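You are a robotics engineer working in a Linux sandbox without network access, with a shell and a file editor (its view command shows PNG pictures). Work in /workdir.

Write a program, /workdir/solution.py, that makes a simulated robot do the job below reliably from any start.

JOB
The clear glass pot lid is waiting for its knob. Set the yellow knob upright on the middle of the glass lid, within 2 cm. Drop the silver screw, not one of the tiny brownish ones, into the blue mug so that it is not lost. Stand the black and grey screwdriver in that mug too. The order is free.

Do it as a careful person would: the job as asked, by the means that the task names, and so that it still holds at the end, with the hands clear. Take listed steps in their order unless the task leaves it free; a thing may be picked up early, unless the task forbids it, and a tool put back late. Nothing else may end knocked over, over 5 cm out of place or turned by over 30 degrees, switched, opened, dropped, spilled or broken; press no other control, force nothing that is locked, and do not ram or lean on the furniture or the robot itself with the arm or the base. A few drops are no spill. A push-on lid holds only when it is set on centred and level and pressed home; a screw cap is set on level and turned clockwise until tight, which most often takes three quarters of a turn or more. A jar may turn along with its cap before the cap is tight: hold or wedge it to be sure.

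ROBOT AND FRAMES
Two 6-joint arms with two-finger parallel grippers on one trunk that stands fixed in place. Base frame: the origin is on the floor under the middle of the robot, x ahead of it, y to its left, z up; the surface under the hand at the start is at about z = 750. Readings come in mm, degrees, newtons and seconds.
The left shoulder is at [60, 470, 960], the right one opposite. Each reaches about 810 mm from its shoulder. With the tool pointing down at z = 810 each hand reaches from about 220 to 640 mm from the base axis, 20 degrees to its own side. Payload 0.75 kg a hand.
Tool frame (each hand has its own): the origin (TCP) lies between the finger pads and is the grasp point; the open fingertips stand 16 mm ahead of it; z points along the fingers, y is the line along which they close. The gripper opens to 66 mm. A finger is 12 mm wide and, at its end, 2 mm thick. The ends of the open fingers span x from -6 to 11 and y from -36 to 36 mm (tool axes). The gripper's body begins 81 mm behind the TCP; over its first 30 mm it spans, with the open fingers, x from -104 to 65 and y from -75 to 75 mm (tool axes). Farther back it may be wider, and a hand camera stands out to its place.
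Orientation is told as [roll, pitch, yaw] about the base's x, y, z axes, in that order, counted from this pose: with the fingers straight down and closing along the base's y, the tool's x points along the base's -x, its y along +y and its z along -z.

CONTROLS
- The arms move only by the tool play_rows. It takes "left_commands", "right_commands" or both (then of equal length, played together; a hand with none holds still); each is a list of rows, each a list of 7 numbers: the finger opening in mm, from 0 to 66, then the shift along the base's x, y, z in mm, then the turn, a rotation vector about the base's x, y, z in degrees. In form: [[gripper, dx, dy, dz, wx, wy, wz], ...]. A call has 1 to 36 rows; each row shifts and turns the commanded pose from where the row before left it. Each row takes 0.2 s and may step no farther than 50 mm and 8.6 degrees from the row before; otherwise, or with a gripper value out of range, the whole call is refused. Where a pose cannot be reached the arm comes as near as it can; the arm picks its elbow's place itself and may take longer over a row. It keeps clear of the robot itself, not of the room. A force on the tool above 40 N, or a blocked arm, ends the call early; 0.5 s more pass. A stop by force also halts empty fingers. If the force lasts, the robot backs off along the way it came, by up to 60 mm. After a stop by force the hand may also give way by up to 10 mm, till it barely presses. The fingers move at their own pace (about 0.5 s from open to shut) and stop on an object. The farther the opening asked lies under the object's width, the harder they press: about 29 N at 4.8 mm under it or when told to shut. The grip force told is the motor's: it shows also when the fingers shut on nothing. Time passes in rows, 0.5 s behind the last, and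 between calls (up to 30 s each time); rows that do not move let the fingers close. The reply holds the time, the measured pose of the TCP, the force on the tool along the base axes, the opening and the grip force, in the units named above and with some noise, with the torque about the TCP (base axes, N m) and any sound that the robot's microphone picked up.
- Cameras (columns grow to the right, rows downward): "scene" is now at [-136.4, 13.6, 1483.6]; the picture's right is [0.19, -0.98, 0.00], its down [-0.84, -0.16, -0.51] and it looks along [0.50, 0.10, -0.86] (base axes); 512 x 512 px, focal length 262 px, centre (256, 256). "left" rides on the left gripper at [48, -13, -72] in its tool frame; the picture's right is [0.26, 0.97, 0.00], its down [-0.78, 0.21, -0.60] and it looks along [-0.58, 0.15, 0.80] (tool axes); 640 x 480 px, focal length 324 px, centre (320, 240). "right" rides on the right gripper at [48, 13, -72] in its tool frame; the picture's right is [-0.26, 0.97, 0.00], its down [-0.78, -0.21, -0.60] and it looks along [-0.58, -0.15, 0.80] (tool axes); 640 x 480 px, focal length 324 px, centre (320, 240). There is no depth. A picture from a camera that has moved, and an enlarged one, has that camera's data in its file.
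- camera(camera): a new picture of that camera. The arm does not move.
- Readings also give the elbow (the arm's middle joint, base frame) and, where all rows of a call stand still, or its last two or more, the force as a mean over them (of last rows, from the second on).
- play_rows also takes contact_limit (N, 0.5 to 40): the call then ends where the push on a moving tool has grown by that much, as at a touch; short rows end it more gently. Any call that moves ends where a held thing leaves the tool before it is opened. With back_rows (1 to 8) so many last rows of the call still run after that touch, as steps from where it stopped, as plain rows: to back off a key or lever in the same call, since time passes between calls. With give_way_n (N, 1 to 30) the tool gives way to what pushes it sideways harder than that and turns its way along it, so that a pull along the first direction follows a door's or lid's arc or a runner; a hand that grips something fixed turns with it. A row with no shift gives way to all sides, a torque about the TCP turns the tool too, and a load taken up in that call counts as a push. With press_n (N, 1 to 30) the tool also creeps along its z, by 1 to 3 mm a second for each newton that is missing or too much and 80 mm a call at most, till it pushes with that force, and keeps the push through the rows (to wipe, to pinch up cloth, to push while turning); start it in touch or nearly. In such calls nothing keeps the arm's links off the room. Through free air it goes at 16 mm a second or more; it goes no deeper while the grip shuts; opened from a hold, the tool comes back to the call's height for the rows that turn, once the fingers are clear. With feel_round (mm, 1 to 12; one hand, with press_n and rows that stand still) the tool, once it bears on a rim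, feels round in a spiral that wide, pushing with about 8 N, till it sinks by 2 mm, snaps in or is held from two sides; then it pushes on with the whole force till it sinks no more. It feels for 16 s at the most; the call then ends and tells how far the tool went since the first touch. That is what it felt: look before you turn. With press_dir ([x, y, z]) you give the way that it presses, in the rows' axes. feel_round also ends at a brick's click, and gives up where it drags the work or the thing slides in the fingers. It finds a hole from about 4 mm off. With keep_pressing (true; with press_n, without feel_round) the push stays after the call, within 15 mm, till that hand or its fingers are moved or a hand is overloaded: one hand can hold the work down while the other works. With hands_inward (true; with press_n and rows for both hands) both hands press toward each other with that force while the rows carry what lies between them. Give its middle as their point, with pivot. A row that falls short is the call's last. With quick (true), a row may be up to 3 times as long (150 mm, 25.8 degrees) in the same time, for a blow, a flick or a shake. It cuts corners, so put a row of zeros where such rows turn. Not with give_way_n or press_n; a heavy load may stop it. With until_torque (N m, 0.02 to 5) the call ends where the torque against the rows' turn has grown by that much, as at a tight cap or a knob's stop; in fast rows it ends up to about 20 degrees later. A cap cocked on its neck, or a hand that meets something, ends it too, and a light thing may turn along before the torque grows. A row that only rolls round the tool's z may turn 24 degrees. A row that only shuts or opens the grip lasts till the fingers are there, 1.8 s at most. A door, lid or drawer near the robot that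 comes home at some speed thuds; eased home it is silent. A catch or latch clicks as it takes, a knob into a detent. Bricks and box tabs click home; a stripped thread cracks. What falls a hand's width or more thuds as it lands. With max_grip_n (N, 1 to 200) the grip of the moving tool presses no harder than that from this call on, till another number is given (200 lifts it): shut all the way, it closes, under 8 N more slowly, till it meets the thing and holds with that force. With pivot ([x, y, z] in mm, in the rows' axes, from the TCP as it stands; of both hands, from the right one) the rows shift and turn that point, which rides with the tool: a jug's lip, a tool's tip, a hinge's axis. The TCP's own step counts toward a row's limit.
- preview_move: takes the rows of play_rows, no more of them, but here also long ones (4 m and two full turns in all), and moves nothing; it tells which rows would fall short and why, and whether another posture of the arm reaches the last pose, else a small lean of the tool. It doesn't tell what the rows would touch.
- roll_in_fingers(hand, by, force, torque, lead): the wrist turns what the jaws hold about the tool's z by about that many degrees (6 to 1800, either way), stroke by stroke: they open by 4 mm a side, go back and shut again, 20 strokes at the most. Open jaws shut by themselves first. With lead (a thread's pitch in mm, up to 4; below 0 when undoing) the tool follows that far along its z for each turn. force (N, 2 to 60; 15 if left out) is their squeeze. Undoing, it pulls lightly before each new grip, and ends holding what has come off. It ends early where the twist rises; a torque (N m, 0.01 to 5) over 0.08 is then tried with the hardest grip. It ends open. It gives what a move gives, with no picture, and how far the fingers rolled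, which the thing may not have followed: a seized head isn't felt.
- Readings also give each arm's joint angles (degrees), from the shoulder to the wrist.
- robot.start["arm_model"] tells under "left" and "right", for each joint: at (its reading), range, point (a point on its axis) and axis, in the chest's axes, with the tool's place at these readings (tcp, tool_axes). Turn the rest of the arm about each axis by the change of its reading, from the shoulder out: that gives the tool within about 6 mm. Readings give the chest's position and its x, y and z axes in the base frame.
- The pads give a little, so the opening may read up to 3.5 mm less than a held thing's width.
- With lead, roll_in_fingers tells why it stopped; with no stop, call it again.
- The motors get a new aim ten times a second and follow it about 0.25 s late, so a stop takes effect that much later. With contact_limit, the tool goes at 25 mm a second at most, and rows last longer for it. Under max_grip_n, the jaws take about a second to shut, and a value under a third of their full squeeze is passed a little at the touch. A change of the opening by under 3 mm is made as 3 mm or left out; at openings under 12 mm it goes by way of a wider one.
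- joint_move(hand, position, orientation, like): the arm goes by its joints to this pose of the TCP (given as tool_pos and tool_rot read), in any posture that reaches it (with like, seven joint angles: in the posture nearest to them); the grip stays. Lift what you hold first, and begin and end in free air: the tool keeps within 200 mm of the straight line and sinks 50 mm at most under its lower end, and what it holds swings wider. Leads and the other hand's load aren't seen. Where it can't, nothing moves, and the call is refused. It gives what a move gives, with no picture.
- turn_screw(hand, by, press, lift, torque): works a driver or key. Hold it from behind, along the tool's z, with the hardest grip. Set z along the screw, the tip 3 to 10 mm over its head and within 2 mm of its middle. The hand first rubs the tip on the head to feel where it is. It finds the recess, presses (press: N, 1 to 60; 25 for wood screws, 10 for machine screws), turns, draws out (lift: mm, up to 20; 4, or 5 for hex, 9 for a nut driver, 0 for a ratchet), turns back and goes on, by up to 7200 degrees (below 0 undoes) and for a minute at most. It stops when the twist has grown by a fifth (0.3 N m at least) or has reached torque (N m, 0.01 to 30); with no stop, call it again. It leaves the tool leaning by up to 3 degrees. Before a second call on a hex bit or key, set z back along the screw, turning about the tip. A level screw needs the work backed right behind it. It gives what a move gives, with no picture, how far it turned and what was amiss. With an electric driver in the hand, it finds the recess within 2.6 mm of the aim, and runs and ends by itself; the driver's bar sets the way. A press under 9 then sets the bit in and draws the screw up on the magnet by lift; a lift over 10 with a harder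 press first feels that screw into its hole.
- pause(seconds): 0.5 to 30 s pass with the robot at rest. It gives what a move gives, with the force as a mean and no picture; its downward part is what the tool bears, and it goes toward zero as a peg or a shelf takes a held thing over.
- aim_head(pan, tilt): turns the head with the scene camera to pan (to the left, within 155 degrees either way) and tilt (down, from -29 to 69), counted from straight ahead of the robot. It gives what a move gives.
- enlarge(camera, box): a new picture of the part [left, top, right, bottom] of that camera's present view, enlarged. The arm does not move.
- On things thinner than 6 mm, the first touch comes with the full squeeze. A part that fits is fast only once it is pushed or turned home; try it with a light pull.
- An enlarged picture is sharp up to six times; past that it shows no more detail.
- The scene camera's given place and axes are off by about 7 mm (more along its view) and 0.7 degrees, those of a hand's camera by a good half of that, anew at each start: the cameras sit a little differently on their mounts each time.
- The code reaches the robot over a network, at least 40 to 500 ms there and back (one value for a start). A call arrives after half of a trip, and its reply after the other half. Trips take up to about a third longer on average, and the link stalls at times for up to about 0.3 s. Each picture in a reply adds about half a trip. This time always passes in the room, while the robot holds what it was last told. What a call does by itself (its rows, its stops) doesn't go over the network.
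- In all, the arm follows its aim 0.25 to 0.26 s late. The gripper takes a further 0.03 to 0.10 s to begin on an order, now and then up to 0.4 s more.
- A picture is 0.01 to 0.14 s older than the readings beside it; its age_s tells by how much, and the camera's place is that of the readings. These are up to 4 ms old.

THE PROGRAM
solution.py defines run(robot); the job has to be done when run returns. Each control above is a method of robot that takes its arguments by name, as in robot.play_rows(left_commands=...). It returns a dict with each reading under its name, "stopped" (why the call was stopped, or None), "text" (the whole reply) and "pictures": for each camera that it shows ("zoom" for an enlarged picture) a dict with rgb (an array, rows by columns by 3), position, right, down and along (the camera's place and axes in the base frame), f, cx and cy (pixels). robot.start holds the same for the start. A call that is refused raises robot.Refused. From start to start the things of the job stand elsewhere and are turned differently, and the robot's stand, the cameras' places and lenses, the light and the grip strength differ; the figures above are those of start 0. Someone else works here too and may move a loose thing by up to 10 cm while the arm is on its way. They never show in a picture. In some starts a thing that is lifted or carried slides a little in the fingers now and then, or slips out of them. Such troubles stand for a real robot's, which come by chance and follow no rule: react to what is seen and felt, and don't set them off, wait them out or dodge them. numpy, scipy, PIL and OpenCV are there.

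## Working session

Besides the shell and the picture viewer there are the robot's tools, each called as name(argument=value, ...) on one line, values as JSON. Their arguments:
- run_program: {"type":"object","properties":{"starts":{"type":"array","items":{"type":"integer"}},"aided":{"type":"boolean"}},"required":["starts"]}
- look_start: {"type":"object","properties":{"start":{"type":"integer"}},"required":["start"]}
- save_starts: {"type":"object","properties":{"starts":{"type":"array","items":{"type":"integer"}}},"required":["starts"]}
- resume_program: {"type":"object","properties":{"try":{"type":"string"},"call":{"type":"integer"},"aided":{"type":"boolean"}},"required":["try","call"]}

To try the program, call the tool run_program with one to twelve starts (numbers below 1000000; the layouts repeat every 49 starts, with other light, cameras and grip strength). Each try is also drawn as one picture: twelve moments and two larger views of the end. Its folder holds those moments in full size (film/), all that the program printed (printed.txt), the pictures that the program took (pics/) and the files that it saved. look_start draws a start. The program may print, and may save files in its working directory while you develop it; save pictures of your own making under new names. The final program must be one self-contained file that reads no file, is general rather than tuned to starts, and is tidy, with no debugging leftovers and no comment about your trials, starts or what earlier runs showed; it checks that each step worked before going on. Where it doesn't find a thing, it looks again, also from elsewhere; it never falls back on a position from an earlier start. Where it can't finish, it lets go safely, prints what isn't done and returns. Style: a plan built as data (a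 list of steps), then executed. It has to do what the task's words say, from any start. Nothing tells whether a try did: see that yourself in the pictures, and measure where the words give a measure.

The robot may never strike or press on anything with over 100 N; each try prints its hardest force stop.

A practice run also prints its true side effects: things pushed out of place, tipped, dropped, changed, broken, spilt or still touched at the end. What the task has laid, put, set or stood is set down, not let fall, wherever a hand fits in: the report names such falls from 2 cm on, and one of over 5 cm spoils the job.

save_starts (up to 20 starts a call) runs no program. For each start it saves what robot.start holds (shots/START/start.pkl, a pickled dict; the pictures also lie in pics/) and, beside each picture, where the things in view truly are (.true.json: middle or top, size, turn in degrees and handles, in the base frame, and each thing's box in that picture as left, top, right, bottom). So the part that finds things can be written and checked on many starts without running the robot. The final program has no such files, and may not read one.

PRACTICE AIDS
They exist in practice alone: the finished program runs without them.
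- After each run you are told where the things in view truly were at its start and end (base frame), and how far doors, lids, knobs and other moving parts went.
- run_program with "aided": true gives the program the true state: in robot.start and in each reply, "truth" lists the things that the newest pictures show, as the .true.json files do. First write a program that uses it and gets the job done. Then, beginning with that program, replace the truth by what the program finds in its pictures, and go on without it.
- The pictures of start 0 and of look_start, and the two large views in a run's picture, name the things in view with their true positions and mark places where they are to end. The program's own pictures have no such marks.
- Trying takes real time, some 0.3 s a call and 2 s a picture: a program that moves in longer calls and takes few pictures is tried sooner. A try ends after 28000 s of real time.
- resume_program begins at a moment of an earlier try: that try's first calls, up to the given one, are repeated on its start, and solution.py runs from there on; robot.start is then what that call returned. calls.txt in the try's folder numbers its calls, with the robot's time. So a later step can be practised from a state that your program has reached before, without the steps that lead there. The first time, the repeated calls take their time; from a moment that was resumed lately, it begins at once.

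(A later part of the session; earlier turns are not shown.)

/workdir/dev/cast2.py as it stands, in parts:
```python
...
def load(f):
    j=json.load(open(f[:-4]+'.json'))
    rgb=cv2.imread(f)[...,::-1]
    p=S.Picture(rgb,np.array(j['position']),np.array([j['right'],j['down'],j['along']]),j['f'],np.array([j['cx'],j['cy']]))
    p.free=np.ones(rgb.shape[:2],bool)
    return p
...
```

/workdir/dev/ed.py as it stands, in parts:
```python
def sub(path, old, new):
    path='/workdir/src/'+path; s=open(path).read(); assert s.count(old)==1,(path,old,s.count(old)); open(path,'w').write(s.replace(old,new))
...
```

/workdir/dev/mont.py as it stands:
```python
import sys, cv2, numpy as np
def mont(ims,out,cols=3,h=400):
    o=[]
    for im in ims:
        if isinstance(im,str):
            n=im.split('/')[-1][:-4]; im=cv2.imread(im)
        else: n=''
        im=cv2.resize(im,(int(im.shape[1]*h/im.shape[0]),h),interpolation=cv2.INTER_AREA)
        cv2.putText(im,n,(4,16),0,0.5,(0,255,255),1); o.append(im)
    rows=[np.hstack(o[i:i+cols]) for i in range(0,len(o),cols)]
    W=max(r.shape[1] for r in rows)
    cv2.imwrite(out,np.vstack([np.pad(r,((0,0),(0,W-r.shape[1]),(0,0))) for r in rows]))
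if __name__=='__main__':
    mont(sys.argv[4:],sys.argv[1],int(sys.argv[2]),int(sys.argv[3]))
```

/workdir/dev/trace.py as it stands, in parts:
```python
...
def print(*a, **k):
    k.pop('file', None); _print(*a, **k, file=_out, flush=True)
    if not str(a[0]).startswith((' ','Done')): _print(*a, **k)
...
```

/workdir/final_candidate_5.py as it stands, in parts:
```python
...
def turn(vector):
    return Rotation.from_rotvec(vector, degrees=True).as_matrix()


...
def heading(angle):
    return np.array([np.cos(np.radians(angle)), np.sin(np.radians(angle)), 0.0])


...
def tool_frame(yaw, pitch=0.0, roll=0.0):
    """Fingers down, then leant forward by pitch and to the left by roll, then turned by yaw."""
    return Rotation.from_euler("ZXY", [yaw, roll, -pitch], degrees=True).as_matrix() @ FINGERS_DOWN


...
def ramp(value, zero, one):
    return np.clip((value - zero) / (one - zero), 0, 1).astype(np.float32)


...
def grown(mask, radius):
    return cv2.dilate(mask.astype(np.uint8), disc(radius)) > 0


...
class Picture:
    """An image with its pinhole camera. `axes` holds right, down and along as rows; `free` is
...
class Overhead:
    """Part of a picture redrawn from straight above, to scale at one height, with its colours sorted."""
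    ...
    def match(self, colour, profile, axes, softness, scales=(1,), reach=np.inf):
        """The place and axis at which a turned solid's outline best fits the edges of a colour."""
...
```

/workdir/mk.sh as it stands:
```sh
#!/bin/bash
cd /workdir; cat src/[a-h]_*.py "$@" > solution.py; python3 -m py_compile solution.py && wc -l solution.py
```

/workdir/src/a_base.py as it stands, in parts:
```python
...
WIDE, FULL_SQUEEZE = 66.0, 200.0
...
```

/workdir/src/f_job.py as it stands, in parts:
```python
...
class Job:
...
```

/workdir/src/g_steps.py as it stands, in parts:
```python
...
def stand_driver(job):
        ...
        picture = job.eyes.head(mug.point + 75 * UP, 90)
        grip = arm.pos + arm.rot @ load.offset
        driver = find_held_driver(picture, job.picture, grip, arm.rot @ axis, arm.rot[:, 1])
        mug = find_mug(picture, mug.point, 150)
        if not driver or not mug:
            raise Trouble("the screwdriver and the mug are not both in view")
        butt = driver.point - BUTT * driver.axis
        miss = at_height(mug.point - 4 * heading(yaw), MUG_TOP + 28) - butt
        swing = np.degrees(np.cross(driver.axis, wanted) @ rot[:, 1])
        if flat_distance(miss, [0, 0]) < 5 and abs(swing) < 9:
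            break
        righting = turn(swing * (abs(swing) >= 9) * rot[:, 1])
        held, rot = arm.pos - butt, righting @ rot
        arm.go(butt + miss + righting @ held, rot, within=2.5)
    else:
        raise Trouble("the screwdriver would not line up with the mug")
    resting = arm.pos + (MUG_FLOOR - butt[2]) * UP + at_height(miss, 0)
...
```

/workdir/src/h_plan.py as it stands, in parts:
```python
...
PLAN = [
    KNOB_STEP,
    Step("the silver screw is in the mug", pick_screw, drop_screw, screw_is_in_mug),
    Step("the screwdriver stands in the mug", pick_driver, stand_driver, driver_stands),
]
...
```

```bash
cd /workdir && sed -n 157,345p solution.py
```

```text
class Arm:
    """One arm. Its joints are soft, so every command leads each joint by its friction and sag."""

    FRICTION = np.array([0.16, 1.1, 0.3, 0.12, 0.12, 0.25])
    BLOCKED = 20.0      # a miss that friction and sag do not explain
    BORNE = 7.0         # an upward force, in N, that friction does not explain

    def __init__(self, robot, name):
        self.robot, self.name = robot, name
        self.chain = Chain(robot.start, name)
        self.home = at_height(self.chain.shoulder, TABLE + 250) + [190, 0, 0]
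        self.aim = None
        self.grip, self.squeeze = WIDE, FULL_SQUEEZE
        self.forget_leads()
        self.read(robot.start)

    def forget_leads(self):
        """Go back to the plain leads; refined ones hold only near the posture where they were learnt."""
        self.lead = {1: self.FRICTION.copy(), -1: -self.FRICTION}

    @property
    def parked(self):
        return flat_distance(self.pos, self.home) < 25

    @property
    def feeling_step(self):
        """The step with which to feel for things; the arm is stiffer near its shoulder."""
        return np.clip(flat_distance(self.pos, self.chain.shoulder) / 190, 1, 2.3)

    def read(self, reply):
        self.pos = np.array(reply[self.name + "_tool_pos"])
        angles = reply[self.name + "_tool_rot"]
        self.rot = Rotation.from_euler("xyz", angles, degrees=True).as_matrix() @ FINGERS_DOWN
        self.force = np.array(reply[self.name + "_force"])
        self.width = reply[self.name + "_width"]
        read = np.array(reply[self.name + "_joint angles"])[Chain.MOVING]
        fine = self.chain.solve(self.pos, self.rot, read)
        self.joints = fine if fine is not None and np.abs(fine - read).max() < 0.5 else read

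    def command_for(self, joints, way):
        """The pose to command so that joints moving this way (-1 to 1 each) stop at these angles."""
        reach = flat_distance(self.chain.pose(joints)[0], self.chain.shoulder)
        sag = np.array([0, -0.0026 * reach, -0.4, 0, 0, 0])
        lead = (self.lead[1] * (1 + way) + self.lead[-1] * (1 - way)) / 2
        return self.chain.pose(joints + sag + lead)

    def anchor(self):
        """Make the commanded pose known; it is unknown at the start and after a call that ends early."""
        pos, rot = self.command_for(self.chain.limited(self.joints), np.zeros(6))
        angles = Rotation.from_matrix(rot @ FINGERS_DOWN).as_euler("xyz", degrees=True)
        self.read(self.robot.joint_move(hand=self.name, position=pos.tolist(), orientation=angles.tolist(),
                                        like=np.insert(self.joints, 2, 0).tolist()))
        self.aim = pos, rot

    def play(self, poses):
        """Command these poses in turn, as far as the arm reaches them."""
        rows, (pos, rot) = [], self.aim
        for next_pos, next_rot in poses:
            shift, spin = next_pos - pos, turn_vector(next_rot @ rot.T)
            parts = int(max(np.linalg.norm(shift) / 49, np.linalg.norm(spin) / 8.4)) + 1
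            rows += [np.r_[self.grip, shift / parts, spin / parts].tolist()] * parts
            pos, rot = next_pos, next_rot
        self.aim = None
        for first in range(0, len(rows), 36):
            reply = self.robot.play_rows(**{self.name + "_commands": rows[first:first + 36]},
                                         max_grip_n=self.squeeze if self.grip == 0 else FULL_SQUEEZE)
            self.read(reply)
            if reply["stopped"]:
                raise Trouble(f"the {self.name} arm was stopped: {reply['stopped']}")
            if f"{self.name} hand out of reach" in reply["text"]:
                return self.anchor()
        self.aim = pos, rot

    def follow(self, track, free=True):
        """Move along a track of joint angles, and ease off at its end so that nothing creeps.

        A move through free air must arrive, and what it misses by refines the leads."""
        if self.aim is None:
            self.anchor()
        poses, way, before = [], np.zeros(6), self.joints
        for joints in track:
            moved = np.abs(joints - before) > 0.04
            way = np.where(moved, np.sign(joints - before), way)
            before = np.where(moved, joints, before)
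            poses.append(self.command_for(joints, way))
        self.play(poses + [poses[-1], self.command_for(track[-1], np.zeros(6))])
        if not free:
            return
        if np.linalg.norm(self.chain.pose(track[-1])[0] - self.pos) > self.BLOCKED:
            self.follow([self.joints], free=False)
            raise Trouble(f"something is in the {self.name} arm's way")
        miss = np.clip(track[-1] - self.joints, -0.6, 0.6) * (way != 0) * (self.force[2] < self.BORNE)
        for sign, lead in self.lead.items():
            lead += miss * np.where(way == sign, 0.45, 0.3)
            np.clip(lead, sign * self.FRICTION - 0.7, sign * self.FRICTION + 0.7, out=lead)

    def may_take(self, postures):
        """Whether the robot, which keeps its arms off its own body, would let the arm take these in turn."""
        lead_in = [self.joints + part / 8 * (postures[0] - self.joints) for part in range(1, 8)]
        poses = [self.aim or (self.pos, self.rot)] + [self.chain.pose(joints) for joints in lead_in + postures]
        rows = [np.r_[self.grip, to[0] - at[0], turn_vector(to[1] @ at[1].T)].tolist()
                for at, to in zip(poses, poses[1:])]
        reply = self.robot.preview_move(**{self.name + "_commands": rows})
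        short_rows = reply.get(self.name + " hand would fall short", "").partition("(")[0]
        return all(int(row) <= len(lead_in) for row in re.findall(r"\d+", short_rows))

    def line(self, pos, rot, pace):
        track = self.chain.line(self.joints, pos, rot, pace)
        if track is None:
            raise Trouble(f"the {self.name} arm cannot follow a line to {pos.round()}")
        return track

    def travel(self, pos, rot):
        goal = self.chain.posture(pos, rot)
        if goal is None:
            raise Trouble(f"the {self.name} arm cannot reach {pos.round()}")
        self.take_posture(goal)

    def take_posture(self, goal):
        """A long, straight move in which the wrist turns the way that its limits allow."""
        shift, change = self.chain.pose(goal)[0] - self.pos, goal - self.joints
        count = int(1.5 * max(np.linalg.norm(shift) / 40, np.abs(change).max() / 7)) + 1
        track = []
        for part in eased(count):
            joints = self.joints + part * change
            straight = self.chain.solve(self.pos + part * shift, self.chain.pose(joints)[1], joints)
            track.append(straight if straight is not None and np.abs(straight - joints).max() < 25 else joints)
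        self.forget_leads()
        self.follow(track)

    def go(self, pos, rot=None, pace=30.0, within=None):
        """Move straight to a pose; with `within`, correct until the TCP is that near to it or is held up."""
        rot = self.rot if rot is None else rot
        for _ in range(6):
            self.follow(self.line(pos, rot, pace))
            if within is None or np.linalg.norm(self.pos - pos) < within or self.force[2] > self.BORNE:
                break

        if self.aim is None:
            self.anchor()
        self.grip = float(opening)
        self.play([self.aim] * 3)

    def bear_down(self):
        """Press lightly on what is under the fingers, so that they stay on it as they shut."""
        joints = self.line(self.pos - self.feeling_step / 2 * UP, self.rot, 30)[-1]
        way = np.sign(joints - self.joints) * (np.abs(joints - self.joints) > 0.04)
        self.play([self.command_for(joints, way)] * 2)

    def pinch(self, squeeze):
        self.squeeze = squeeze
        self.set_grip(0)
        self.follow([self.joints], free=False)

    def rise(self, z):
        """Lift the TCP to a height, drawing it toward the shoulder as far as keeps the elbow bent,
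        and letting the tool turn where the wrist would meet its stop."""
        if self.pos[2] > z - 5:
            return
        inward = heading(bearing(self.chain.shoulder - self.pos))
        bend = np.clip(self.joints[2], Chain.MIN_ELBOW + 3, Chain.EASY_ELBOW)
        for pull in range(0, 150, 5):
            goal = at_height(self.pos, z) + pull * inward
            joints = self.chain.solve(goal, self.rot, self.joints)
            if joints is not None and joints[2] > bend:
                break
        self.go(goal, self.rot if joints is None else self.chain.pose(self.chain.limited(joints))[1])

    def park(self):
        """Go to the side, out of the head camera's way."""
        if not self.parked:
            self.rise(TABLE + 250)
            self.travel(self.home, tool_frame(0))

    def touch_down(self, depth):
        """Sink in small steps until something holds the hand up, then take the load off it."""
        start, rot, step, heights = self.pos, self.rot, self.feeling_step, [np.inf, self.pos[2]]
        for sunk in np.arange(step, depth, step):
            self.follow(self.line(start - sunk * UP, rot, 30), free=False)
            heights.append(self.pos[2])
            stalled = self.pos[2] - (start[2] - sunk) > 2.8 * step and heights[-3] - heights[-1] < 0.45 * step
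            if stalled or self.force[2] > 2 * self.BORNE:
                return self.follow([self.joints], free=False)
        raise Trouble(f"the {self.name} hand felt nothing under it")


# ---------------------------------------------------------------- pictures
```

```bash
cd /workdir && sed -n 800,1016p solution.py; cat runs/06[0]*/lifts.txt 2>/dev/null | head -50
```

```text
SEARCH = [(0, 190), (40, 220), (62, 340), (68, 470), (50, 540), (48, 430), (30, 340), (0, 330), (8, 470), (30, 510)]


@dataclass
class Load:
    """What a hand holds: where and how it was taken, where it is to go, and its place in tool axes."""

    arm: Arm
    pos: np.ndarray
    angles: tuple
    lifted: np.ndarray      # the joint angles at the top of the lift
    target: Find
    offset: np.ndarray


class Job:
    def __init__(self, robot):
        self.arms = [Arm(robot, "left"), Arm(robot, "right")]
        self.eyes = Eyes(robot)
        self.refusal = robot.Refused
        self.picture = self.first_picture = None
        self.ready = False
        self.load = None
        self.approaches, self.failed_approaches = [], []
        self.doubted_spots = []

    @contextmanager
    def allowing_setbacks(self):
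        """Report what goes wrong and carry on; the approach that led to it is shunned from then on."""
        self.approaches = []
        try:
            yield
        except (Trouble, self.refusal) as setback:
            print(f"Setback: {setback}.")
            self.failed_approaches += self.approaches[-1:]

    def survey(self):
        for arm in self.arms:
            arm.park()
        for arm in self.arms:
            if arm not in self.eyes.mount_errors:
                self.eyes.calibrate(arm, (picture for picture, _ in self.sweep(arm, 270)))
                arm.park()
        self.picture = self.eyes.head(BENCH, BENCH_HALF)
        self.first_picture = self.first_picture or self.picture

    def sweep(self, arm, height):
        """Pictures of the bench from a hand, one after another, each with the middle of what it shows."""
        for angle, reach in SEARCH:
            yaw, arm.grip = -angle * np.sign(arm.chain.shoulder[1]), WIDE
            spot = at_height(arm.chain.shoulder + reach * heading(yaw), TABLE + height)
            arm.rise(spot[2])
            arm.travel(spot, tool_frame(yaw, 0 if reach < 450 else 15))
            yield self.eyes.hand(arm), spot + 80 * heading(yaw)

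    def locate(self, finder, what, closely=None):
        """Find a thing in the last survey; failing that, search the bench with the hands' cameras.

        A small thing has a finder of its own for that, and is sought from lower down."""
        find = finder(self.picture, BENCH, BENCH_HALF)
        for arm in self.arms:
            if not find:
                views = self.sweep(arm, 165 if closely else 270)
                find = next(filter(None, ((closely or finder)(*view, 200) for view in views)), None)
                arm.park()
        if not find:
            raise Trouble(f"the {what} is nowhere to be seen")
        return find

    def nearest_arm(self, point):
        return min(self.arms, key=lambda arm: flat_distance(arm.chain.shoulder, point))

    def room(self, *cleared):
        return Room(self.picture, find_lid(self.picture, BENCH, BENCH_HALF), cleared)

    def choose(self, arm, pos, choices, cost, slack, hover=TRAVEL):
        """The cheapest (cost, angles) with which the arm can bring the TCP down onto a place, or None.

        The arm should have `slack` to spare; doing with the least costs more."""
        azimuth = bearing(pos - arm.chain.shoulder)
        shunned = [yaw for place, yaw in self.failed_approaches if flat_distance(place, pos) < 60]
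        ranked = []
        for angles in choices:
            price = cost(angles) + (wrapped(angles[0] - azimuth) / 90) ** 2
            price += sum(4 for yaw in shunned if abs(wrapped(angles[0] - yaw)) < 25)
            ranked += [(price, slack[0], angles), (price + 30, slack[1], angles)]
        for price, (outward, inward), angles in sorted(ranked):
            far, near = (descent(arm, point, tool_frame(*angles), hover)
                         for point in (pos + outward * heading(azimuth), pos - [inward, 0, 5]))
            if far and near and arm.may_take(near):
                return price, angles
        return None

    def home_in(self, arm, finder, what, find, angles, heights, aside=0):
        """Look at a thing from each height in turn, and return where it is by the arm's own readings.

        The hand keeps the thing `aside` by that much toward its camera. If the thing has been moved,
        a loaded hand follows it; an empty one must plan its grasp anew."""
        self.approaches.append((find.point, angles[0]))
        arm.rise(min(heights[0], TRAVEL))
        rot, move, allowed = tool_frame(*angles), arm.travel, 55
        for height in heights:
            for _ in range(3 if self.load else 1):
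                move(look_from(find.point - aside * rot[:, 0], rot, height), rot)
                self.check_load()
                before, find = find, finder(self.eyes.hand(arm), find.point, 170 if self.load else 80)
                if not find or flat_distance(find.point, before.point) < allowed:
                    break
            if not find or flat_distance(find.point, before.point) >= allowed:
                raise Gone(f"the {what} is not where it was")
            move, allowed = arm.go, 20
        return find

    def take(self, arm, what, find, target, widths, angles, carried_at, squeeze=FULL_SQUEEZE):
        """Shut the fingers on a thing, make sure that it is between them, and lift it."""
        arm.pinch(squeeze)
        if not widths[0] < arm.width < widths[1]:
            raise Trouble(f"the fingers missed the {what}")
        offset = (find.point - arm.pos) @ arm.rot * [1, 0, 1]
        self.load = Load(arm, arm.pos, angles, arm.joints, target, offset)
        arm.go(arm.pos + 25 * UP, pace=8)
        self.load.lifted = arm.joints
        self.check_load()
        arm.rise(carried_at)
        self.load.lifted = arm.joints

    def check_load(self):
        if self.load and self.load.arm.width < EMPTY:
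            self.load = None
            raise Trouble("the load slipped out of the fingers")

    def release(self, opening):
        self.check_load()
        self.load.arm.set_grip(opening)
        self.load = None

    def lay_down(self, pos, rot):
        """Lower the load until it rests, let go, and draw the hand back."""
        arm = self.load.arm
        arm.go(pos + 28 * UP, rot)
        arm.go(pos + 12 * UP, rot, pace=10, within=3)
        self.check_load()
        arm.touch_down(45)
        self.release(arm.width + 20)
        arm.go(arm.pos - 40 * arm.rot[:, 2], pace=12)

    def put_back(self, as_last_resort):
        """Set the load down where it was taken from or, as a last resort, right under the hand."""
        load, arm = self.load, self.load.arm
        arm.set_grip(0)
        self.check_load()
        if as_last_resort:
            arm.touch_down(arm.pos[2] - TABLE + 20)
            return self.release(WIDE)
        arm.rise(arm.chain.pose(load.lifted)[0][2])
        arm.take_posture(load.lifted)
        self.lay_down(load.pos, tool_frame(*load.angles))

    def start_afresh(self):
        """Get both hands empty and clear of the bench, and survey it; `ready` tells whether that worked."""
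        self.ready = False
        for attempt in range(6):
            with self.allowing_setbacks():
                if self.load:
                    self.put_back(as_last_resort=attempt > 2)
                for arm in self.arms:
                    if arm.grip == 0:
                        arm.set_grip(min(arm.width + 14, WIDE))
                self.survey()
                self.ready = True
                return


def along_fingers(point, rot, height):
    """Slide a point the way that the fingers run, to a height."""
    return point + rot[:, 2] * (height - point[2]) / rot[2, 2]


def standing_height(rot, opening):
    """The TCP's height at which the lowest corner of the open fingertips stands on the bench."""
    return TABLE + opening / 2 * abs(rot[2, 1]) + 5 * abs(rot[2, 0]) - (rot @ PINCH)[2]


def look_from(point, rot, height):
    """The TCP's place at a height from which a point lies ahead of the fingers, well in the camera's view."""
    behind = along_fingers(point, rot, height)
    return at_height(behind + 0.15 * np.linalg.norm(behind - point) * rot[:, 0], height)


def descent(arm, pos, rot, hover):
    """The postures on the way down to a pose, or None unless all leave the wrist some play."""
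    postures = []
    for point in (look_from(pos, rot, hover), look_from(pos, rot, (hover + 2 * pos[2]) / 3), pos):
        joints = arm.chain.posture(point, rot)
        if joints is None or abs(joints[5]) > 166 or joints[4] < 15:
            return None
        postures.append(joints)
    return postures


def pinching(point, rot):
    """The TCP's place that puts the middle of the fingertips at a point."""
    return point - rot @ PINCH


def leaning(angles):
    return (angles[1] / 10) ** 2 + 2 * (angles[2] / 10) ** 2


def chosen(choice, what):
    """The angles of a choice that must have succeeded."""
    if not choice:
        raise Trouble(f"the {what} is out of reach")
    return choice[1]


# ---------------------------------------------------------------- the knob
A off0 p-15 r-10 w4.8 F29 dz-5 dy40 t88 -> t88 w4.8 -> t90 w4.6
B off0 p-15 r-10 w4.8 F30 dz-3 dy27 t88 -> t88 w4.8 -> t88 w4.8
C off0 p0 r-10 w4.8 F29 dz-3 dy39 t88 -> t88 w4.8 -> t91 w4.6
A off0 p-15 r-10 w4.8 F30 dz-5 dy40 t88 -> t90 w4.6 -> t90 w4.8
B off0 p-15 r-10 w4.8 F30 dz-4 dy28 t88 -> t88 w4.8 -> t88 w4.8
C off0 p0 r-10 w4.8 F29 dz-4 dy39 t88 -> t88 w4.8 -> t90 w4.6
A off0 p-10 r-10 w4.8 F29 dz-5 dy40 t88 -> t96 w4.8 -> t96 w4.8
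B off0 p-10 r-10 w4.6 F28 dz-5 dy29 t88 -> t88 w4.8 SLIP
C off0 p0 r-10 w4.6 F29 dz-3 dy39 t88 SLIP
A off0 p-10 r-10 w4.6 F29 dz-5 dy38 t88 -> t89 w4.6 -> t89 w4.6
B off0 p-10 r-10 w4.6 F29 dz-5 dy28 t87 -> t88 w4.8 -> t88 w4.8
C off0 p0 r-10 w4.6 F29 dz-5 dy37 t87 -> t88 w4.6 -> t90 w4.6
A off0 p-20 r-10 w5.0 F24 dz-1 dy45 t88 -> t88 w5.0 SLIP
B off0 p5 r-10 w5.0 F24 dz2 dy28 t88 -> t87 w5.0 -> t87 w4.8
C off0 p0 r-20 w4.8 F24 dz1 dy40 t87 -> t87 w4.8 -> t87 w4.8
A off0 p0 r-20 w4.8 F24 dz4 dy39 t88 -> t88 w4.8 -> t88 w4.8
B off0 p5 r-20 w4.8 F24 dz2 dy29 t88 -> t88 w4.8 -> t88 w4.8
C off0 p0 r-20 w4.8 F24 dz3 dy40 t88 -> t88 w4.8 -> t88 w4.8
A off0 p5 r-30 w4.8 F24 dz3 dy39 t88 -> t88 w4.8 -> t88 w4.8
C off0 p0 r-30 w4.8 F24 dz2 dy44 t89 -> t89 w4.8 SLIP
A off0 p-15 r0 w4.8 F20 dz-0 dy38 t88 -> t97 w5.0 -> t143 w5.0
B off0 p-15 r0 w4.8 F20 dz-0 dy26 t88 -> t100 w4.8 -> t141 w5.0
C off0 p0 r0 w2.9 F20 dz-0 dy36 t90 -> t89 w2.9 -> t89 w2.9
A off0 p-10 r0 w5.0 F20 dz-0 dy39 t88 -> t87 w5.0 -> t88 w5.0
B off0 p-10 r0 w5.0 F20 dz0 dy22 t87 SLIP
C off0 p0 r-10 w5.0 F20 dz-1 dy38 t88 -> t87 w5.0 SLIP
A off0 p-10 r-10 w4.7 F20 dz-1 dy38 t88 -> t88 w5.0 -> t88 w5.0
B off0 p-10 r-10 w5.0 F20 dz-1 dy27 t88 -> t91 w5.0 -> t91 w5.0
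C off0 p0 r-10 w4.8 F20 dz-2 dy39 t87 -> t90 w5.0 SLIP
A off0 p-10 r-10 w5.0 F20 dz1 dy39 t88 -> t88 w5.0 -> t88 w5.0
B off-1 p-5 r-10 w5.0 F20 dz-0 dy25 t88 -> t91 w5.0 SLIP
C off0 p0 r-10 w5.0 F20 dz-1 dy39 t88 -> t92 w5.0 -> t92 w5.0
A off0 p-15 r0 w4.7 F26 dz1 dy37 t88 -> t93 w4.7 -> t93 w4.7
B off0 p-15 r0 w4.7 F26 dz2 dy25 t88 -> t88 w4.7 -> t88 w4.7
C off1 p0 r0 w3.1 F26 dz1 dy37 t88 -> t88 w3.1 -> t88 w3.1
A off0 p-15 r0 w4.7 F26 dz1 dy35 t88 -> t88 w4.7 -> t88 w4.7
B off0 p-15 r0 w4.7 F26 dz1 dy26 t88 -> t88 w4.7 -> t97 w4.7
C off0 p0 r0 w3.4 F26 dz1 dy35 t89 -> t100 w3.1 -> t100 w3.1
A off0 p-15 r0 w5.0 F26 dz1 dy36 t88 -> t92 w4.7 -> t92 w4.7
B off0 p-15 r0 w4.7 F26 dz1 dy23 t88 -> t88 w4.7 -> t87 w4.7
C off0 p0 r0 w4.7 F26 dz2 dy36 t88 -> t88 w4.7 -> t88 w4.7
A off0 p-10 r0 w4.7 F26 dz1 dy36 t88 SLIP
B off0 p-15 r0 w4.7 F26 dz1 dy25 t88 -> t88 w4.7 -> t88 w4.7
C off0 p0 r0 w4.7 F26 dz2 dy36 t88 -> t88 w4.7 -> t87 w4.7
```

```bash
cd /workdir && cat dev/knob_only.py && python3 - <<'E'
import sys; sys.path.insert(0,'dev')
from ed import sub
import glob
print(glob.glob('src/*'))
E
grep -n "range(-24, 49, 2)" src/*.py; cat dev/ed.py
```

```text
del PLAN[1:]
['src/h_plan.py', 'src/g_steps.py', 'src/e_room.py', 'src/b_arm.py', 'src/c_pics.py', 'src/d_find.py', 'src/a_base.py', 'src/f_job.py']
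src/d_find.py:73:    axes = [turn(hinge * angle) @ axis for angle in range(-24, 49, 2)]
def sub(path, old, new):
    path='/workdir/src/'+path; s=open(path).read(); assert s.count(old)==1,(path,old,s.count(old)); open(path,'w').write(s.replace(old,new))
def between(path, a, b, new):
    path='/workdir/src/'+path; s=open(path).read(); i=s.index(a); j=s.index(b,i) if b else len(s); open(path,'w').write(s[:i]+new+s[j:])
```

```bash
cd /workdir && python3 - <<'E'
import sys; sys.path.insert(0,'dev')
from ed import sub
sub('d_find.py', 'range(-24, 49, 2)', 'range(-24, 73, 2)')
E
echo 'del PLAN[:2]' > dev/driver_only.py
./mk.sh dev/trace.py dev/driver_only.py
```

```text
1495 solution.py
```

run_program(starts=[3026], aided=true)

```text
start 3026: the program ran to its end; ended at 243 s after 180 calls; force stops 0; side effects: none; picture: runs/064_start3026/film.png
truly, at the start (base frame, mm): lid knob middle [371.0, 298.0, 762.0], turned -177.0 degrees; glass lid middle [591.0, 188.0, 761.0], turned -62.0 degrees; silver screw middle [379.0, 89.0, 757.0], turned 108.0 degrees; mug middle [481.0, -211.0, 797.0], turned -178.0 degrees; cross-head screwdriver middle [350.0, -152.0, 762.0], turned 0.0 degrees; round base cover middle [641.0, -58.0, 848.0], turned -90.0 degrees
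truly, at the end (base frame, mm): lid knob middle [590.0, 187.0, 783.0], turned 153.0 degrees; glass lid middle [591.0, 188.0, 761.0], turned -62.0 degrees; mug middle [481.0, -211.0, 797.0], turned -178.0 degrees; cross-head screwdriver middle [515.0, -185.0, 863.0], turned -11.0 degrees; power bank middle [516.0, 529.0, 762.0], turned -85.0 degrees; microfibre cloth middle [596.0, -480.0, 772.0], its own corners [[626.0, -392.0, 753.0], [708.0, -560.0, 757.0], [566.0, -561.0, 759.0], [538.0, -400.0, 753.0]], 38% lying open; click pen middle [622.0, 430.0, 758.0], turned -104.0 degrees
truly, parts that move: power bank button slides from 0 (shut) to 1 (open) mm: -0 at the start, -0 to -0 on the way, -0 at the end; lid latch turns from 0 (shut) to 60 (open) degrees: -0 at the start, -0 to -0 on the way, -0 at the end; rice cooker lid turns from 0 (shut) to 93 (open) degrees: -0 at the start, -0 to -0 on the way, -0 at the end; cook lever slides from 0 (shut) to 12 (open) mm: -0 at the start, -0 to -0 on the way, -0 at the end
Setback: the screwdriver and the mug are not both in view.
```

```bash
cd /workdir && grep -v "^   choose\|mount" runs/064_start3026/trace.txt | cut -c1-190 | head -70; P=runs/064_start3026/pics; ls $P | grep png | sort -n | tr '\n' ' '
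```

```text
   [28] find_mug [ 499. -225.  845.] ax [0. 0. 1.] s0.90 v1.00
   [28] find_driver [ 349. -136.  762.] ax [-0.  1.  0.] s0.77 v1.00
   [31] find_driver [ 346. -139.  762.] ax [-0.  1.  0.] s0.62 v0.67
   [34] find_driver [ 349. -137.  762.] ax [-0.  1.  0.] s0.63 v0.67
   [36] find_driver [ 352. -134.  762.] ax [-0.  1.  0.] s0.59 v0.63
   [44] touch None [ 352.6 -129.3  771. ] z/lag/F 774.1/1/-1 770.8/-0/-2 770.8/2/2 770.8/4/5 770.9/7/9 771.0/0/-1
      [46] true cross-head screwdriver [347.0, -152.0, 762.0] yaw 1.0 tilt 88
   [46] grip right 0 -> 5.0 at [ 350.7 -128.2  770. ]
   pinch shift (tool axes) [-1.1  2.2  0.7] width 5.0
      [48] true cross-head screwdriver [346.0, -153.0, 778.0] yaw 4.0 tilt 99
      [49] true cross-head screwdriver [350.0, -146.0, 957.0] yaw 16.0 tilt 132
   upright yaw 59 az 29
      [50] true cross-head screwdriver [510.0, -209.0, 992.0] yaw -15.0 tilt 149
   [51] find_held_driver None
   [51] find_mug [ 499. -225.  845.] ax [0. 0. 1.] s0.90 v1.00
Setback: the screwdriver and the mug are not both in view.
   [52] grip right 0 -> 5.0 at [ 504.8 -215.9 1025.2]
      [53] true cross-head screwdriver [351.0, -146.0, 956.0] yaw 16.0 tilt 132
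      [54] true cross-head screwdriver [347.0, -150.0, 785.0] yaw 6.0 tilt 103
      [55] true cross-head screwdriver [347.0, -151.0, 772.0] yaw 2.0 tilt 95
      [59] true cross-head screwdriver [347.0, -152.0, 765.0] yaw 0.0 tilt 90
   [65] touch None [ 351.3 -127.2  770.2] z/lag/F 773.8/-1/-2 772.0/-0/0 770.7/1/1 770.2/3/2 770.2/5/6 770.2/7/9 770.2/-0/-1
   [66] grip right 25 -> 24.8 at [ 353.5 -128.   770.7]
   [75] find_mug [ 499. -225.  845.] ax [0. 0. 1.] s0.90 v1.00
   [75] find_mug [ 499. -225.  845.] ax [0. 0. 1.] s0.90 v1.00
   [75] detail 0.010
   [75] find_mug [ 499. -225.  845.] ax [0. 0. 1.] s0.90 v1.00
   [75] find_driver [ 348. -135.  762.] ax [-0.  1.  0.] s0.75 v1.00
   [78] find_driver [ 344. -138.  762.] ax [-0.  1.  0.] s0.60 v0.66
   [81] find_driver [ 347. -136.  762.] ax [-0.  1.  0.] s0.61 v0.66
   [83] find_driver [ 351. -133.  762.] ax [-0.  1.  0.] s0.58 v0.63
   [91] touch None [ 352.1 -125.8  770.5] z/lag/F 772.5/-0/-1 771.5/1/-2 770.5/2/-0 770.5/5/4 770.5/7/6 770.5/0/0
   [93] grip right 0 -> 5.0 at [ 351.5 -124.4  770.2]
   pinch shift (tool axes) [-1.5  0.7 -0.1] width 5.0
      [95] true cross-head screwdriver [347.0, -151.0, 783.0] yaw 0.0 tilt 89
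      [96] true cross-head screwdriver [345.0, -151.0, 973.0] yaw 0.0 tilt 89
   upright yaw 59 az 29
      [97] true cross-head screwdriver [500.0, -220.0, 990.0] yaw -10.0 tilt 167
   [98] find_held_driver [ 502.3 -228.1 1019.5] ax [0.1 0.2 1. ] s0.79 v1.00
   [98] find_mug [ 499. -225.  845.] ax [0. 0. 1.] s0.86 v1.00
      [99] true cross-head screwdriver [507.0, -197.0, 989.0] yaw -10.0 tilt 168
      [100] true cross-head screwdriver [506.0, -199.0, 985.0] yaw -10.0 tilt 167
   [101] find_held_driver [ 511.  -206.7 1014.1] ax [0.1 0.2 1. ] s0.74 v1.00
   [101] find_mug [ 500. -225.  845.] ax [0. 0. 1.] s0.78 v1.00
      [102] true cross-head screwdriver [503.0, -200.0, 938.0] yaw -10.0 tilt 167
      [103] true cross-head screwdriver [501.0, -201.0, 888.0] yaw -9.0 tilt 166
      [104] true cross-head screwdriver [500.0, -201.0, 885.0] yaw -10.0 tilt 166
      [105] true cross-head screwdriver [500.0, -199.0, 883.0] yaw -9.0 tilt 166
      [106] true cross-head screwdriver [500.0, -199.0, 879.0] yaw -9.0 tilt 165
      [109] true cross-head screwdriver [500.0, -201.0, 874.0] yaw -9.0 tilt 166
      [111] true cross-head screwdriver [500.0, -200.0, 870.0] yaw -9.0 tilt 166
      [112] true cross-head screwdriver [501.0, -202.0, 868.0] yaw -9.0 tilt 166
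   [115] touch None [ 511.5 -190.9  912. ] z/lag/F 917.6/1/-4 916.3/2/-2 913.7/1/-4 912.4/2/-2 912.3/5/-1 912.2/7/-1 912.0/-0/-5
      [116] true cross-head screwdriver [515.0, -185.0, 863.0] yaw -11.0 tilt 154
   [116] grip right 36 -> 35.9 at [ 512.2 -191.2  911.9]
   [125] find_mug [ 499. -225.  845.] ax [0. 0. 1.] s0.90 v1.00
   [125] find_mug [ 499. -225.  845.] ax [0. 0. 1.] s0.88 v1.00
   [125] detail 0.391
   [125] find_driver None
   [125] find_lid [590.  172.5 752. ] ax [0. 0. 1.] s1.02 v1.00
   [125] find_knob None
   [125] find_lid [590.  172.5 752. ] ax [0. 0. 1.] s1.02 v1.00
   [125] find_knob [373. 284. 753.] ax [-1. -0.  0.] s0.89 v1.00
   [129] find_knob [384. 307. 753.] ax [-1.  -0.1  0. ] s0.84 v1.00
   [132] find_knob [378. 305. 753.] ax [-1.  -0.1  0. ] s0.84 v1.00
   [134] find_knob [377. 301. 753.] ax [-1.  -0.1  0. ] s0.83 v1.00
   [146] touch None [377.4 299.2 775.9] z/lag/F 777.6/-1/-3 776.6/-0/-3 776.2/1/-1 775.6/2/0 775.8/4/5 775.6/6/7 775.9/0/-1
   [148] grip left 0 -> 12.2 at [377.  300.5 779.5]
   pinch shift (tool axes) [-0.2  0.3 -0.3] width 12.2
      [150] true lid knob [375.0, 297.0, 788.0] yaw -173.0 tilt 2
000_left.png 000_right.png 000_scene.png 002_scene.png 011_left.png 013_left.png 016_left.png 021_right.png 023_right.png 026_right.png 028_zoom.png 029_zoom.png 030_zoom.png 031_zoom.png 032_zoom.png 033_zoom.png 037_right.png 041_right.png 043_right.png 063_zoom.png 087_zoom.png 088_zoom.png 089_zoom.png 090_zoom.png 091_zoom.png 092_zoom.png 096_right.png 099_right.png 101_right.png 119_zoom.png 123_zoom.png 145_zoom.png 146_zoom.png 147_zoom.png 148_zoom.png 149_zoom.png 150_zoom.png 155_left.png 158_left.png 160_left.png 183_left.png 186_left.png 206_zoom.png 207_zoom.png 208_zoom.png 209_zoom.png 210_zoom.png 211_zoom.png 
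```

```bash
cd /workdir && sed -n 362,492p final_candidate_5.py; ls dev
```

```text
@dataclass
class Picture:
    """An image with its pinhole camera. `axes` holds right, down and along as rows; `free` is
    true where the robot itself does not block the view."""

    rgb: np.ndarray
    position: np.ndarray
    axes: np.ndarray
    focal: float
    centre: np.ndarray
    free: np.ndarray = None

    @classmethod
    def of(cls, shot):
        axes = np.array([shot["right"], shot["down"], shot["along"]])
        return cls(shot["rgb"], np.array(shot["position"]), axes, shot["f"], np.array([shot["cx"], shot["cy"]]))

    def in_frame(self, origin, rot):
        """The same picture, with its camera told in another frame."""
        return replace(self, position=(self.position - origin) @ rot, axes=self.axes @ rot)

    def project(self, points):
        local = (np.asarray(points) - self.position) @ self.axes.T
        return self.centre + self.focal * local[..., :2] / np.maximum(local[..., 2:], 1e-3)

    def on_plane(self, point, normal):
        """Where each pixel's ray meets a plane."""
        rows, columns = np.indices(self.rgb.shape[:2]) + 0.5
        rays = (np.dstack([columns, rows]) - self.centre) / self.focal @ self.axes[:2] + self.axes[2]
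        return self.position + rays * ((point - self.position) @ normal / (rays @ normal))[..., None]

    def cast(self, points, z):
        """Slide points along their lines of sight to a height."""
        rays = points - self.position
        return self.position + rays * (z - self.position[2]) / rays[..., 2:]

    def sample(self, points, image):
        """An image's values at a 2-D array of points in space; zero where they are out of view."""
        pixels = np.clip(self.project(points) - 0.5, -9, 9999).astype(np.float32)
        return cv2.remap(np.asarray(image, np.float32), pixels, None, cv2.INTER_LINEAR)


@dataclass
class Find:
    """Where a thing was seen, which way its axis points, how well it matched (1 is perfect), and
    what share of its outline was in view."""

    point: np.ndarray
    axis: np.ndarray
    score: float
    in_view: float = 1.0

    def if_fits(self, fit, in_view):
        """Itself, if enough of the outline was in view and that part matched well; else None."""
        return self if self.in_view >= in_view and self.score >= fit * self.in_view else None


class Overhead:
    """Part of a picture redrawn from straight above, to scale at one height, with its colours sorted."""

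    def __init__(self, picture, centre, half, step):
        self.picture, self.centre, self.step = picture, np.array(centre, float), step
        ticks = [np.arange(-int(h / step), int(h / step) + 1) * step for h in np.broadcast_to(half, 2)]
        self.points = self.centre + np.stack(np.meshgrid(*ticks, [0.0], indexing="ij"), -1)[:, :, 0]
        pixels_per_step = step * picture.focal / np.linalg.norm(self.centre - picture.position)
        self.rgb = picture.sample(self.points, blur(picture.rgb, max(0.7, 0.4 * pixels_per_step)))
        self.seen = picture.sample(self.points, picture.free) > 0.99
        red, green, blue = np.moveaxis(self.rgb, -1, 0)
        self.warmth = (red - blue) / (red + blue + 8)
        rich = ramp((green - blue) / (red + 8), 0.33, 0.43) * ramp(self.warmth, 0.2, 0.4) * ramp(green - blue, 20, 45)
        hue = (green - blue) / np.maximum(red - blue, 8)
        glaring = ramp(hue, 0.45, 0.52) * ramp(self.warmth, 0.16, 0.26) * ramp(green - blue, 38, 52)
        self.yellow = np.maximum(rich, glaring)
        wooden = self.seen & (self.warmth > 0.3) & (self.yellow == 0)
        self.wood = float(np.median(self.warmth[wooden])) if wooden.sum() > 50 else 0.55
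        self.blue = ramp(self.warmth, -0.15, -0.3)
        self.grey = ramp(self.warmth / self.wood, 0.75, 0.45) - self.blue

    def away(self, point):
        return np.linalg.norm((self.points - point)[..., :2], axis=-1)

    def around(self, values, size):
        """The median of values from 0 to 1 over a square of this size about each point."""
        coarse = np.uint8(255 * np.clip(values[::4, ::4], 0, 1))
        return cv2.resize(cv2.medianBlur(coarse, int(size / self.step / 8) * 2 + 1), values.shape[::-1]) / 255

    def outline(self, profile, axis, point, margin=0):
        """The silhouette of a turned solid, as a mask with `point` at its middle."""
        across = np.linalg.svd(axis[None])[2][1:]
        angles = np.linspace(0, 2 * np.pi, 48, endpoint=False)
        circle = np.c_[np.cos(angles), np.sin(angles)] @ across
        rings = np.array([point + along * axis + radius * circle for along, radius in profile])
        cells = (self.picture.cast(rings, point[2]) - point)[..., 1::-1] / self.step
        half = (np.abs(cells).max((0, 1)) + margin).astype(int) + 1
        mask = np.zeros(2 * half[::-1] + 1, np.uint8)
        fine = cv2.resize(mask, None, fx=3, fy=3)
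        for pair in zip(cells, cells[1:]):
            corners = np.round(3 * (np.vstack(pair) + half) + 1).astype(np.int32)
            cv2.fillConvexPoly(fine, cv2.convexHull(corners), 255)
        return cv2.resize(fine, mask.shape[::-1], interpolation=cv2.INTER_AREA).astype(np.float32) / 255

    def match(self, colour, profile, axes, softness, scales=(1,), reach=np.inf):
        """The place and axis at which a turned solid's outline best fits the edges of a colour."""
        sigma = softness / self.step
        edges = (colour - blur(colour * self.seen, sigma) / (blur(self.seen, sigma) + 1e-3)) * self.seen
        allowed = self.away(self.centre) <= reach
        finds = []
        for axis, scale in product(axes, scales):
            mask = self.outline(np.array(profile) * scale, axis, self.centre, margin=3 * sigma)
            ideal = mask - blur(mask, sigma)
            kernel = blur(ideal, sigma / 4)
            scores = cv2.filter2D(edges, -1, kernel / (kernel * ideal).sum(), borderType=cv2.BORDER_CONSTANT)
            cell = np.unravel_index(np.argmax(scores * allowed), scores.shape)
            finds.append((scores[cell], cell, axis, kernel * ideal))
        score, cell, axis, weights = max(finds, key=lambda find: find[0])
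        in_view = cv2.filter2D(np.float32(self.seen), -1, weights / weights.sum(), borderType=cv2.BORDER_CONSTANT)
        return Find(self.points[cell], axis, float(score), float(in_view[cell]))

    def blobs(self, mask):
        """Each connected patch of a mask, as (window into the view, patch within the window)."""
        labels, _ = ndimage.label(mask & self.seen)
        pad = int(8 / self.step) + 1
        for index, box in enumerate(ndimage.find_objects(labels), 1):
            window = tuple(slice(max(side.start - pad, 0), side.stop + pad) for side in box)
            yield window, labels[window] == index


# ---------------------------------------------------------------- finding the things
# A profile lists (distance along the axis, radius). Each finder takes a picture, the middle of
# the area to search and its half size, and returns a Find or None.

a0.txt
a8.txt
align.py
cal.py
cal2.py
cast.npy
cast.py
cast2.py
cast3.py
cast4.py
cast5.py
cast6.py
chk290.py
chk290b.py
det.pkl
det.py
det2.py
det3.py
det4.py
driver_only.py
ed.py
ev1.py
ev2.py
ev3.py
fake.py
fr.py
geo46.py
geo46b.py
geolid.py
inmug.py
kin.py
knob_only.py
lg.py
lift_test.py
mont.py
montage.py
ortho.py
probe_knob.py
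probe_short.py
probe_width.py
show.py
sum.py
t1.py
trace.py
up.py
```

```bash
cd /workdir && cat > dev/held.py <<'E'
import sys,pickle; sys.path.insert(0,'/workdir'); sys.path.insert(0,'/workdir/dev')
import importlib.util, numpy as np, cv2
from mont import mont
spec=importlib.util.spec_from_file_location('S','/workdir/final_candidate_5.py'); S=importlib.util.module_from_spec(spec); sys.modules['S']=S; spec.loader.exec_module(S)
np.set_printoptions(precision=2,suppress=True)
log=pickle.load(open('/workdir/runs/064_start3026/log.pkl','rb'))
def pic(d):
    d=dict(d); d['rgb']=cv2.imdecode(d['rgb'],1); h,w=d['rgb'].shape[:2]; d['free']=np.unpackbits(d['free'])[:h*w].reshape(h,w).astype(bool); return S.Picture(**d)
L={e[0]:e for e in log}
print(sorted(L))
back,p=pic(L[28][2]),pic(L[51][2])
rot=S.tool_frame(59,67); grip=np.array([504.8,-215.9,1025.2])+rot@[3,0,8]
axis=rot@S.tool_frame(90,-15,0).T@S.heading(90); hinge=rot[:,1]
view,behind=(S.Overhead(s,grip,260,1.5) for s in (p,back))
change=S.ramp(np.abs(np.log((view.rgb.mean(-1)+8)/(behind.rgb.mean(-1)+8))),.2,.4)
colour=view.grey*np.where(S.grown(behind.grey>.4,1),change,1)
for a in range(-72,73,6):
    f=view.match(colour,S.DRIVER,[S.turn(hinge*a)@axis],5,reach=45); print(a,f.axis,f.point,round(f.score,2),round(f.in_view,2))
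g=lambda x:cv2.cvtColor(np.uint8(255*np.clip(x,0,1)),cv2.COLOR_GRAY2BGR)[::-1,::-1].copy()
mont([np.uint8(view.rgb[::-1,::-1,::-1]).copy(),g(colour),g(view.seen)],'/workdir/view/a.png',3,450)
E
python3 dev/held.py
```

```text
[9, 11, 13, 17, 19, 21, 28, 31, 34, 36, 51, 75, 78, 81, 83, 98, 101, 125, 129, 132, 134, 154, 157, 180]
-72 [-0.46 -0.77  0.44] [ 479.49 -200.09 1019.31] 0.06 1.0
-66 [-0.44 -0.73  0.53] [ 474.99 -240.59 1019.31] 0.1 1.0
-60 [-0.41 -0.68  0.62] [ 480.99 -239.09 1019.31] 0.06 1.0
-54 [-0.37 -0.62  0.69] [ 464.49 -216.59 1019.31] 0.08 1.0
-48 [-0.33 -0.55  0.77] [ 527.49 -251.09 1019.31] 0.2 1.0
-42 [-0.29 -0.48  0.83] [ 498.99 -236.09 1019.31] 0.39 1.0
-36 [-0.24 -0.4   0.88] [ 506.49 -233.09 1019.31] 0.22 1.0
-30 [-0.19 -0.32  0.93] [ 506.49 -230.09 1019.31] 0.11 1.0
-24 [-0.14 -0.24  0.96] [ 483.99 -200.09 1019.31] 0.12 1.0
-18 [-0.09 -0.15  0.98] [ 477.99 -215.09 1019.31] 0.1 1.0
-12 [-0.04 -0.06  1.  ] [ 485.49 -218.09 1019.31] 0.09 1.0
-6 [0.02 0.03 1.  ] [ 521.49 -216.59 1019.31] 0.08 1.0
0 [0.07 0.12 0.99] [ 522.99 -213.59 1019.31] 0.09 1.0
6 [0.12 0.21 0.97] [ 524.49 -209.09 1019.31] 0.08 0.99
12 [0.18 0.29 0.94] [ 525.99 -206.09 1019.31] 0.07 0.98
18 [0.23 0.38 0.9 ] [ 524.49 -201.59 1019.31] 0.08 0.98
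24 [0.27 0.45 0.85] [ 524.49 -197.09 1019.31] 0.07 0.99
30 [0.32 0.53 0.79] [ 522.99 -192.59 1019.31] 0.07 1.0
36 [0.36 0.6  0.72] [ 521.49 -188.09 1019.31] 0.08 1.0
42 [0.39 0.66 0.64] [ 518.49 -183.59 1019.31] 0.06 1.0
48 [0.43 0.71 0.56] [ 548.49 -212.09 1019.31] 0.08 1.0
54 [0.45 0.76 0.47] [ 546.99 -210.59 1019.31] 0.07 1.0
60 [0.48 0.79 0.37] [ 542.49 -206.09 1019.31] 0.07 1.0
66 [0.5  0.82 0.28] [ 537.99 -203.09 1019.31] 0.07 1.0
72 [0.51 0.84 0.17] [ 479.49 -239.09 1019.31] 0.12 0.9
```

View /workdir/view/a.png

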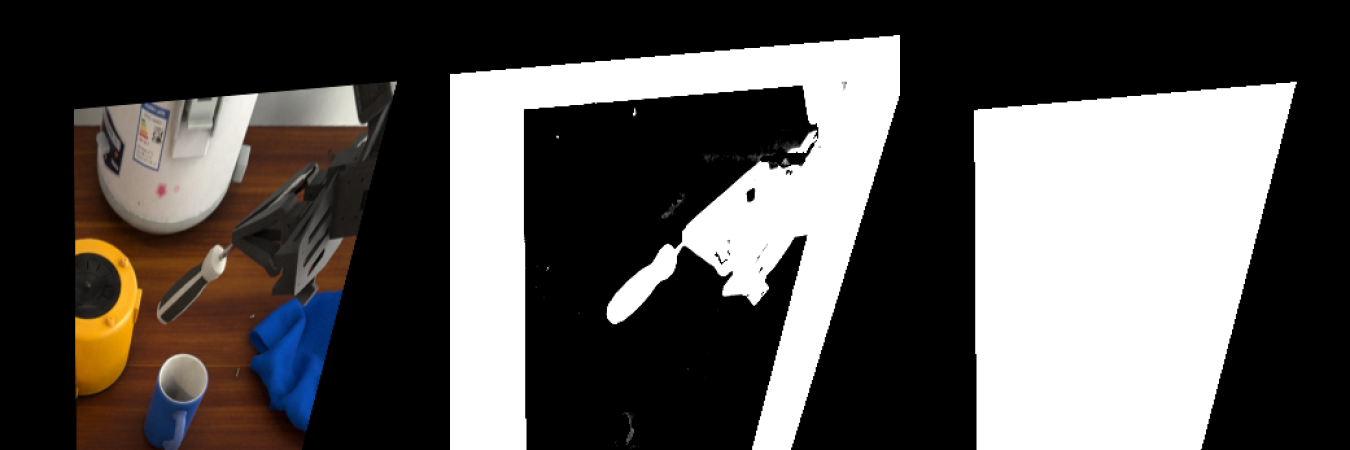

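```bash
cd /workdir && python3 - <<'E'
import sys; sys.path.insert(0,'dev')
from ed import sub
sub('d_find.py', 'range(-24, 73, 2)', 'range(-70, 25, 2)')
sub('g_steps.py', 'swing = np.degrees(np.cross(driver.axis, wanted) @ rot[:, 1])', 'swing = np.degrees(np.arcsin(np.cross(driver.axis, wanted) @ rot[:, 1]))')
E
cat > dev/driver_only.py <<'E'
del PLAN[:2]
def knob_is_set(job): return True
E
cat > dev/weak.py <<'E'
_take = Job.take
def _t(self, arm, what, find, target, widths, angles, carried_at, squeeze=FULL_SQUEEZE):
    _take(self, arm, what, find, target, widths, angles, carried_at, 13 if what == "screwdriver" else squeeze)
Job.take = _t
E
./mk.sh dev/trace.py dev/driver_only.py dev/weak.py
```

```text
1500 solution.py
```

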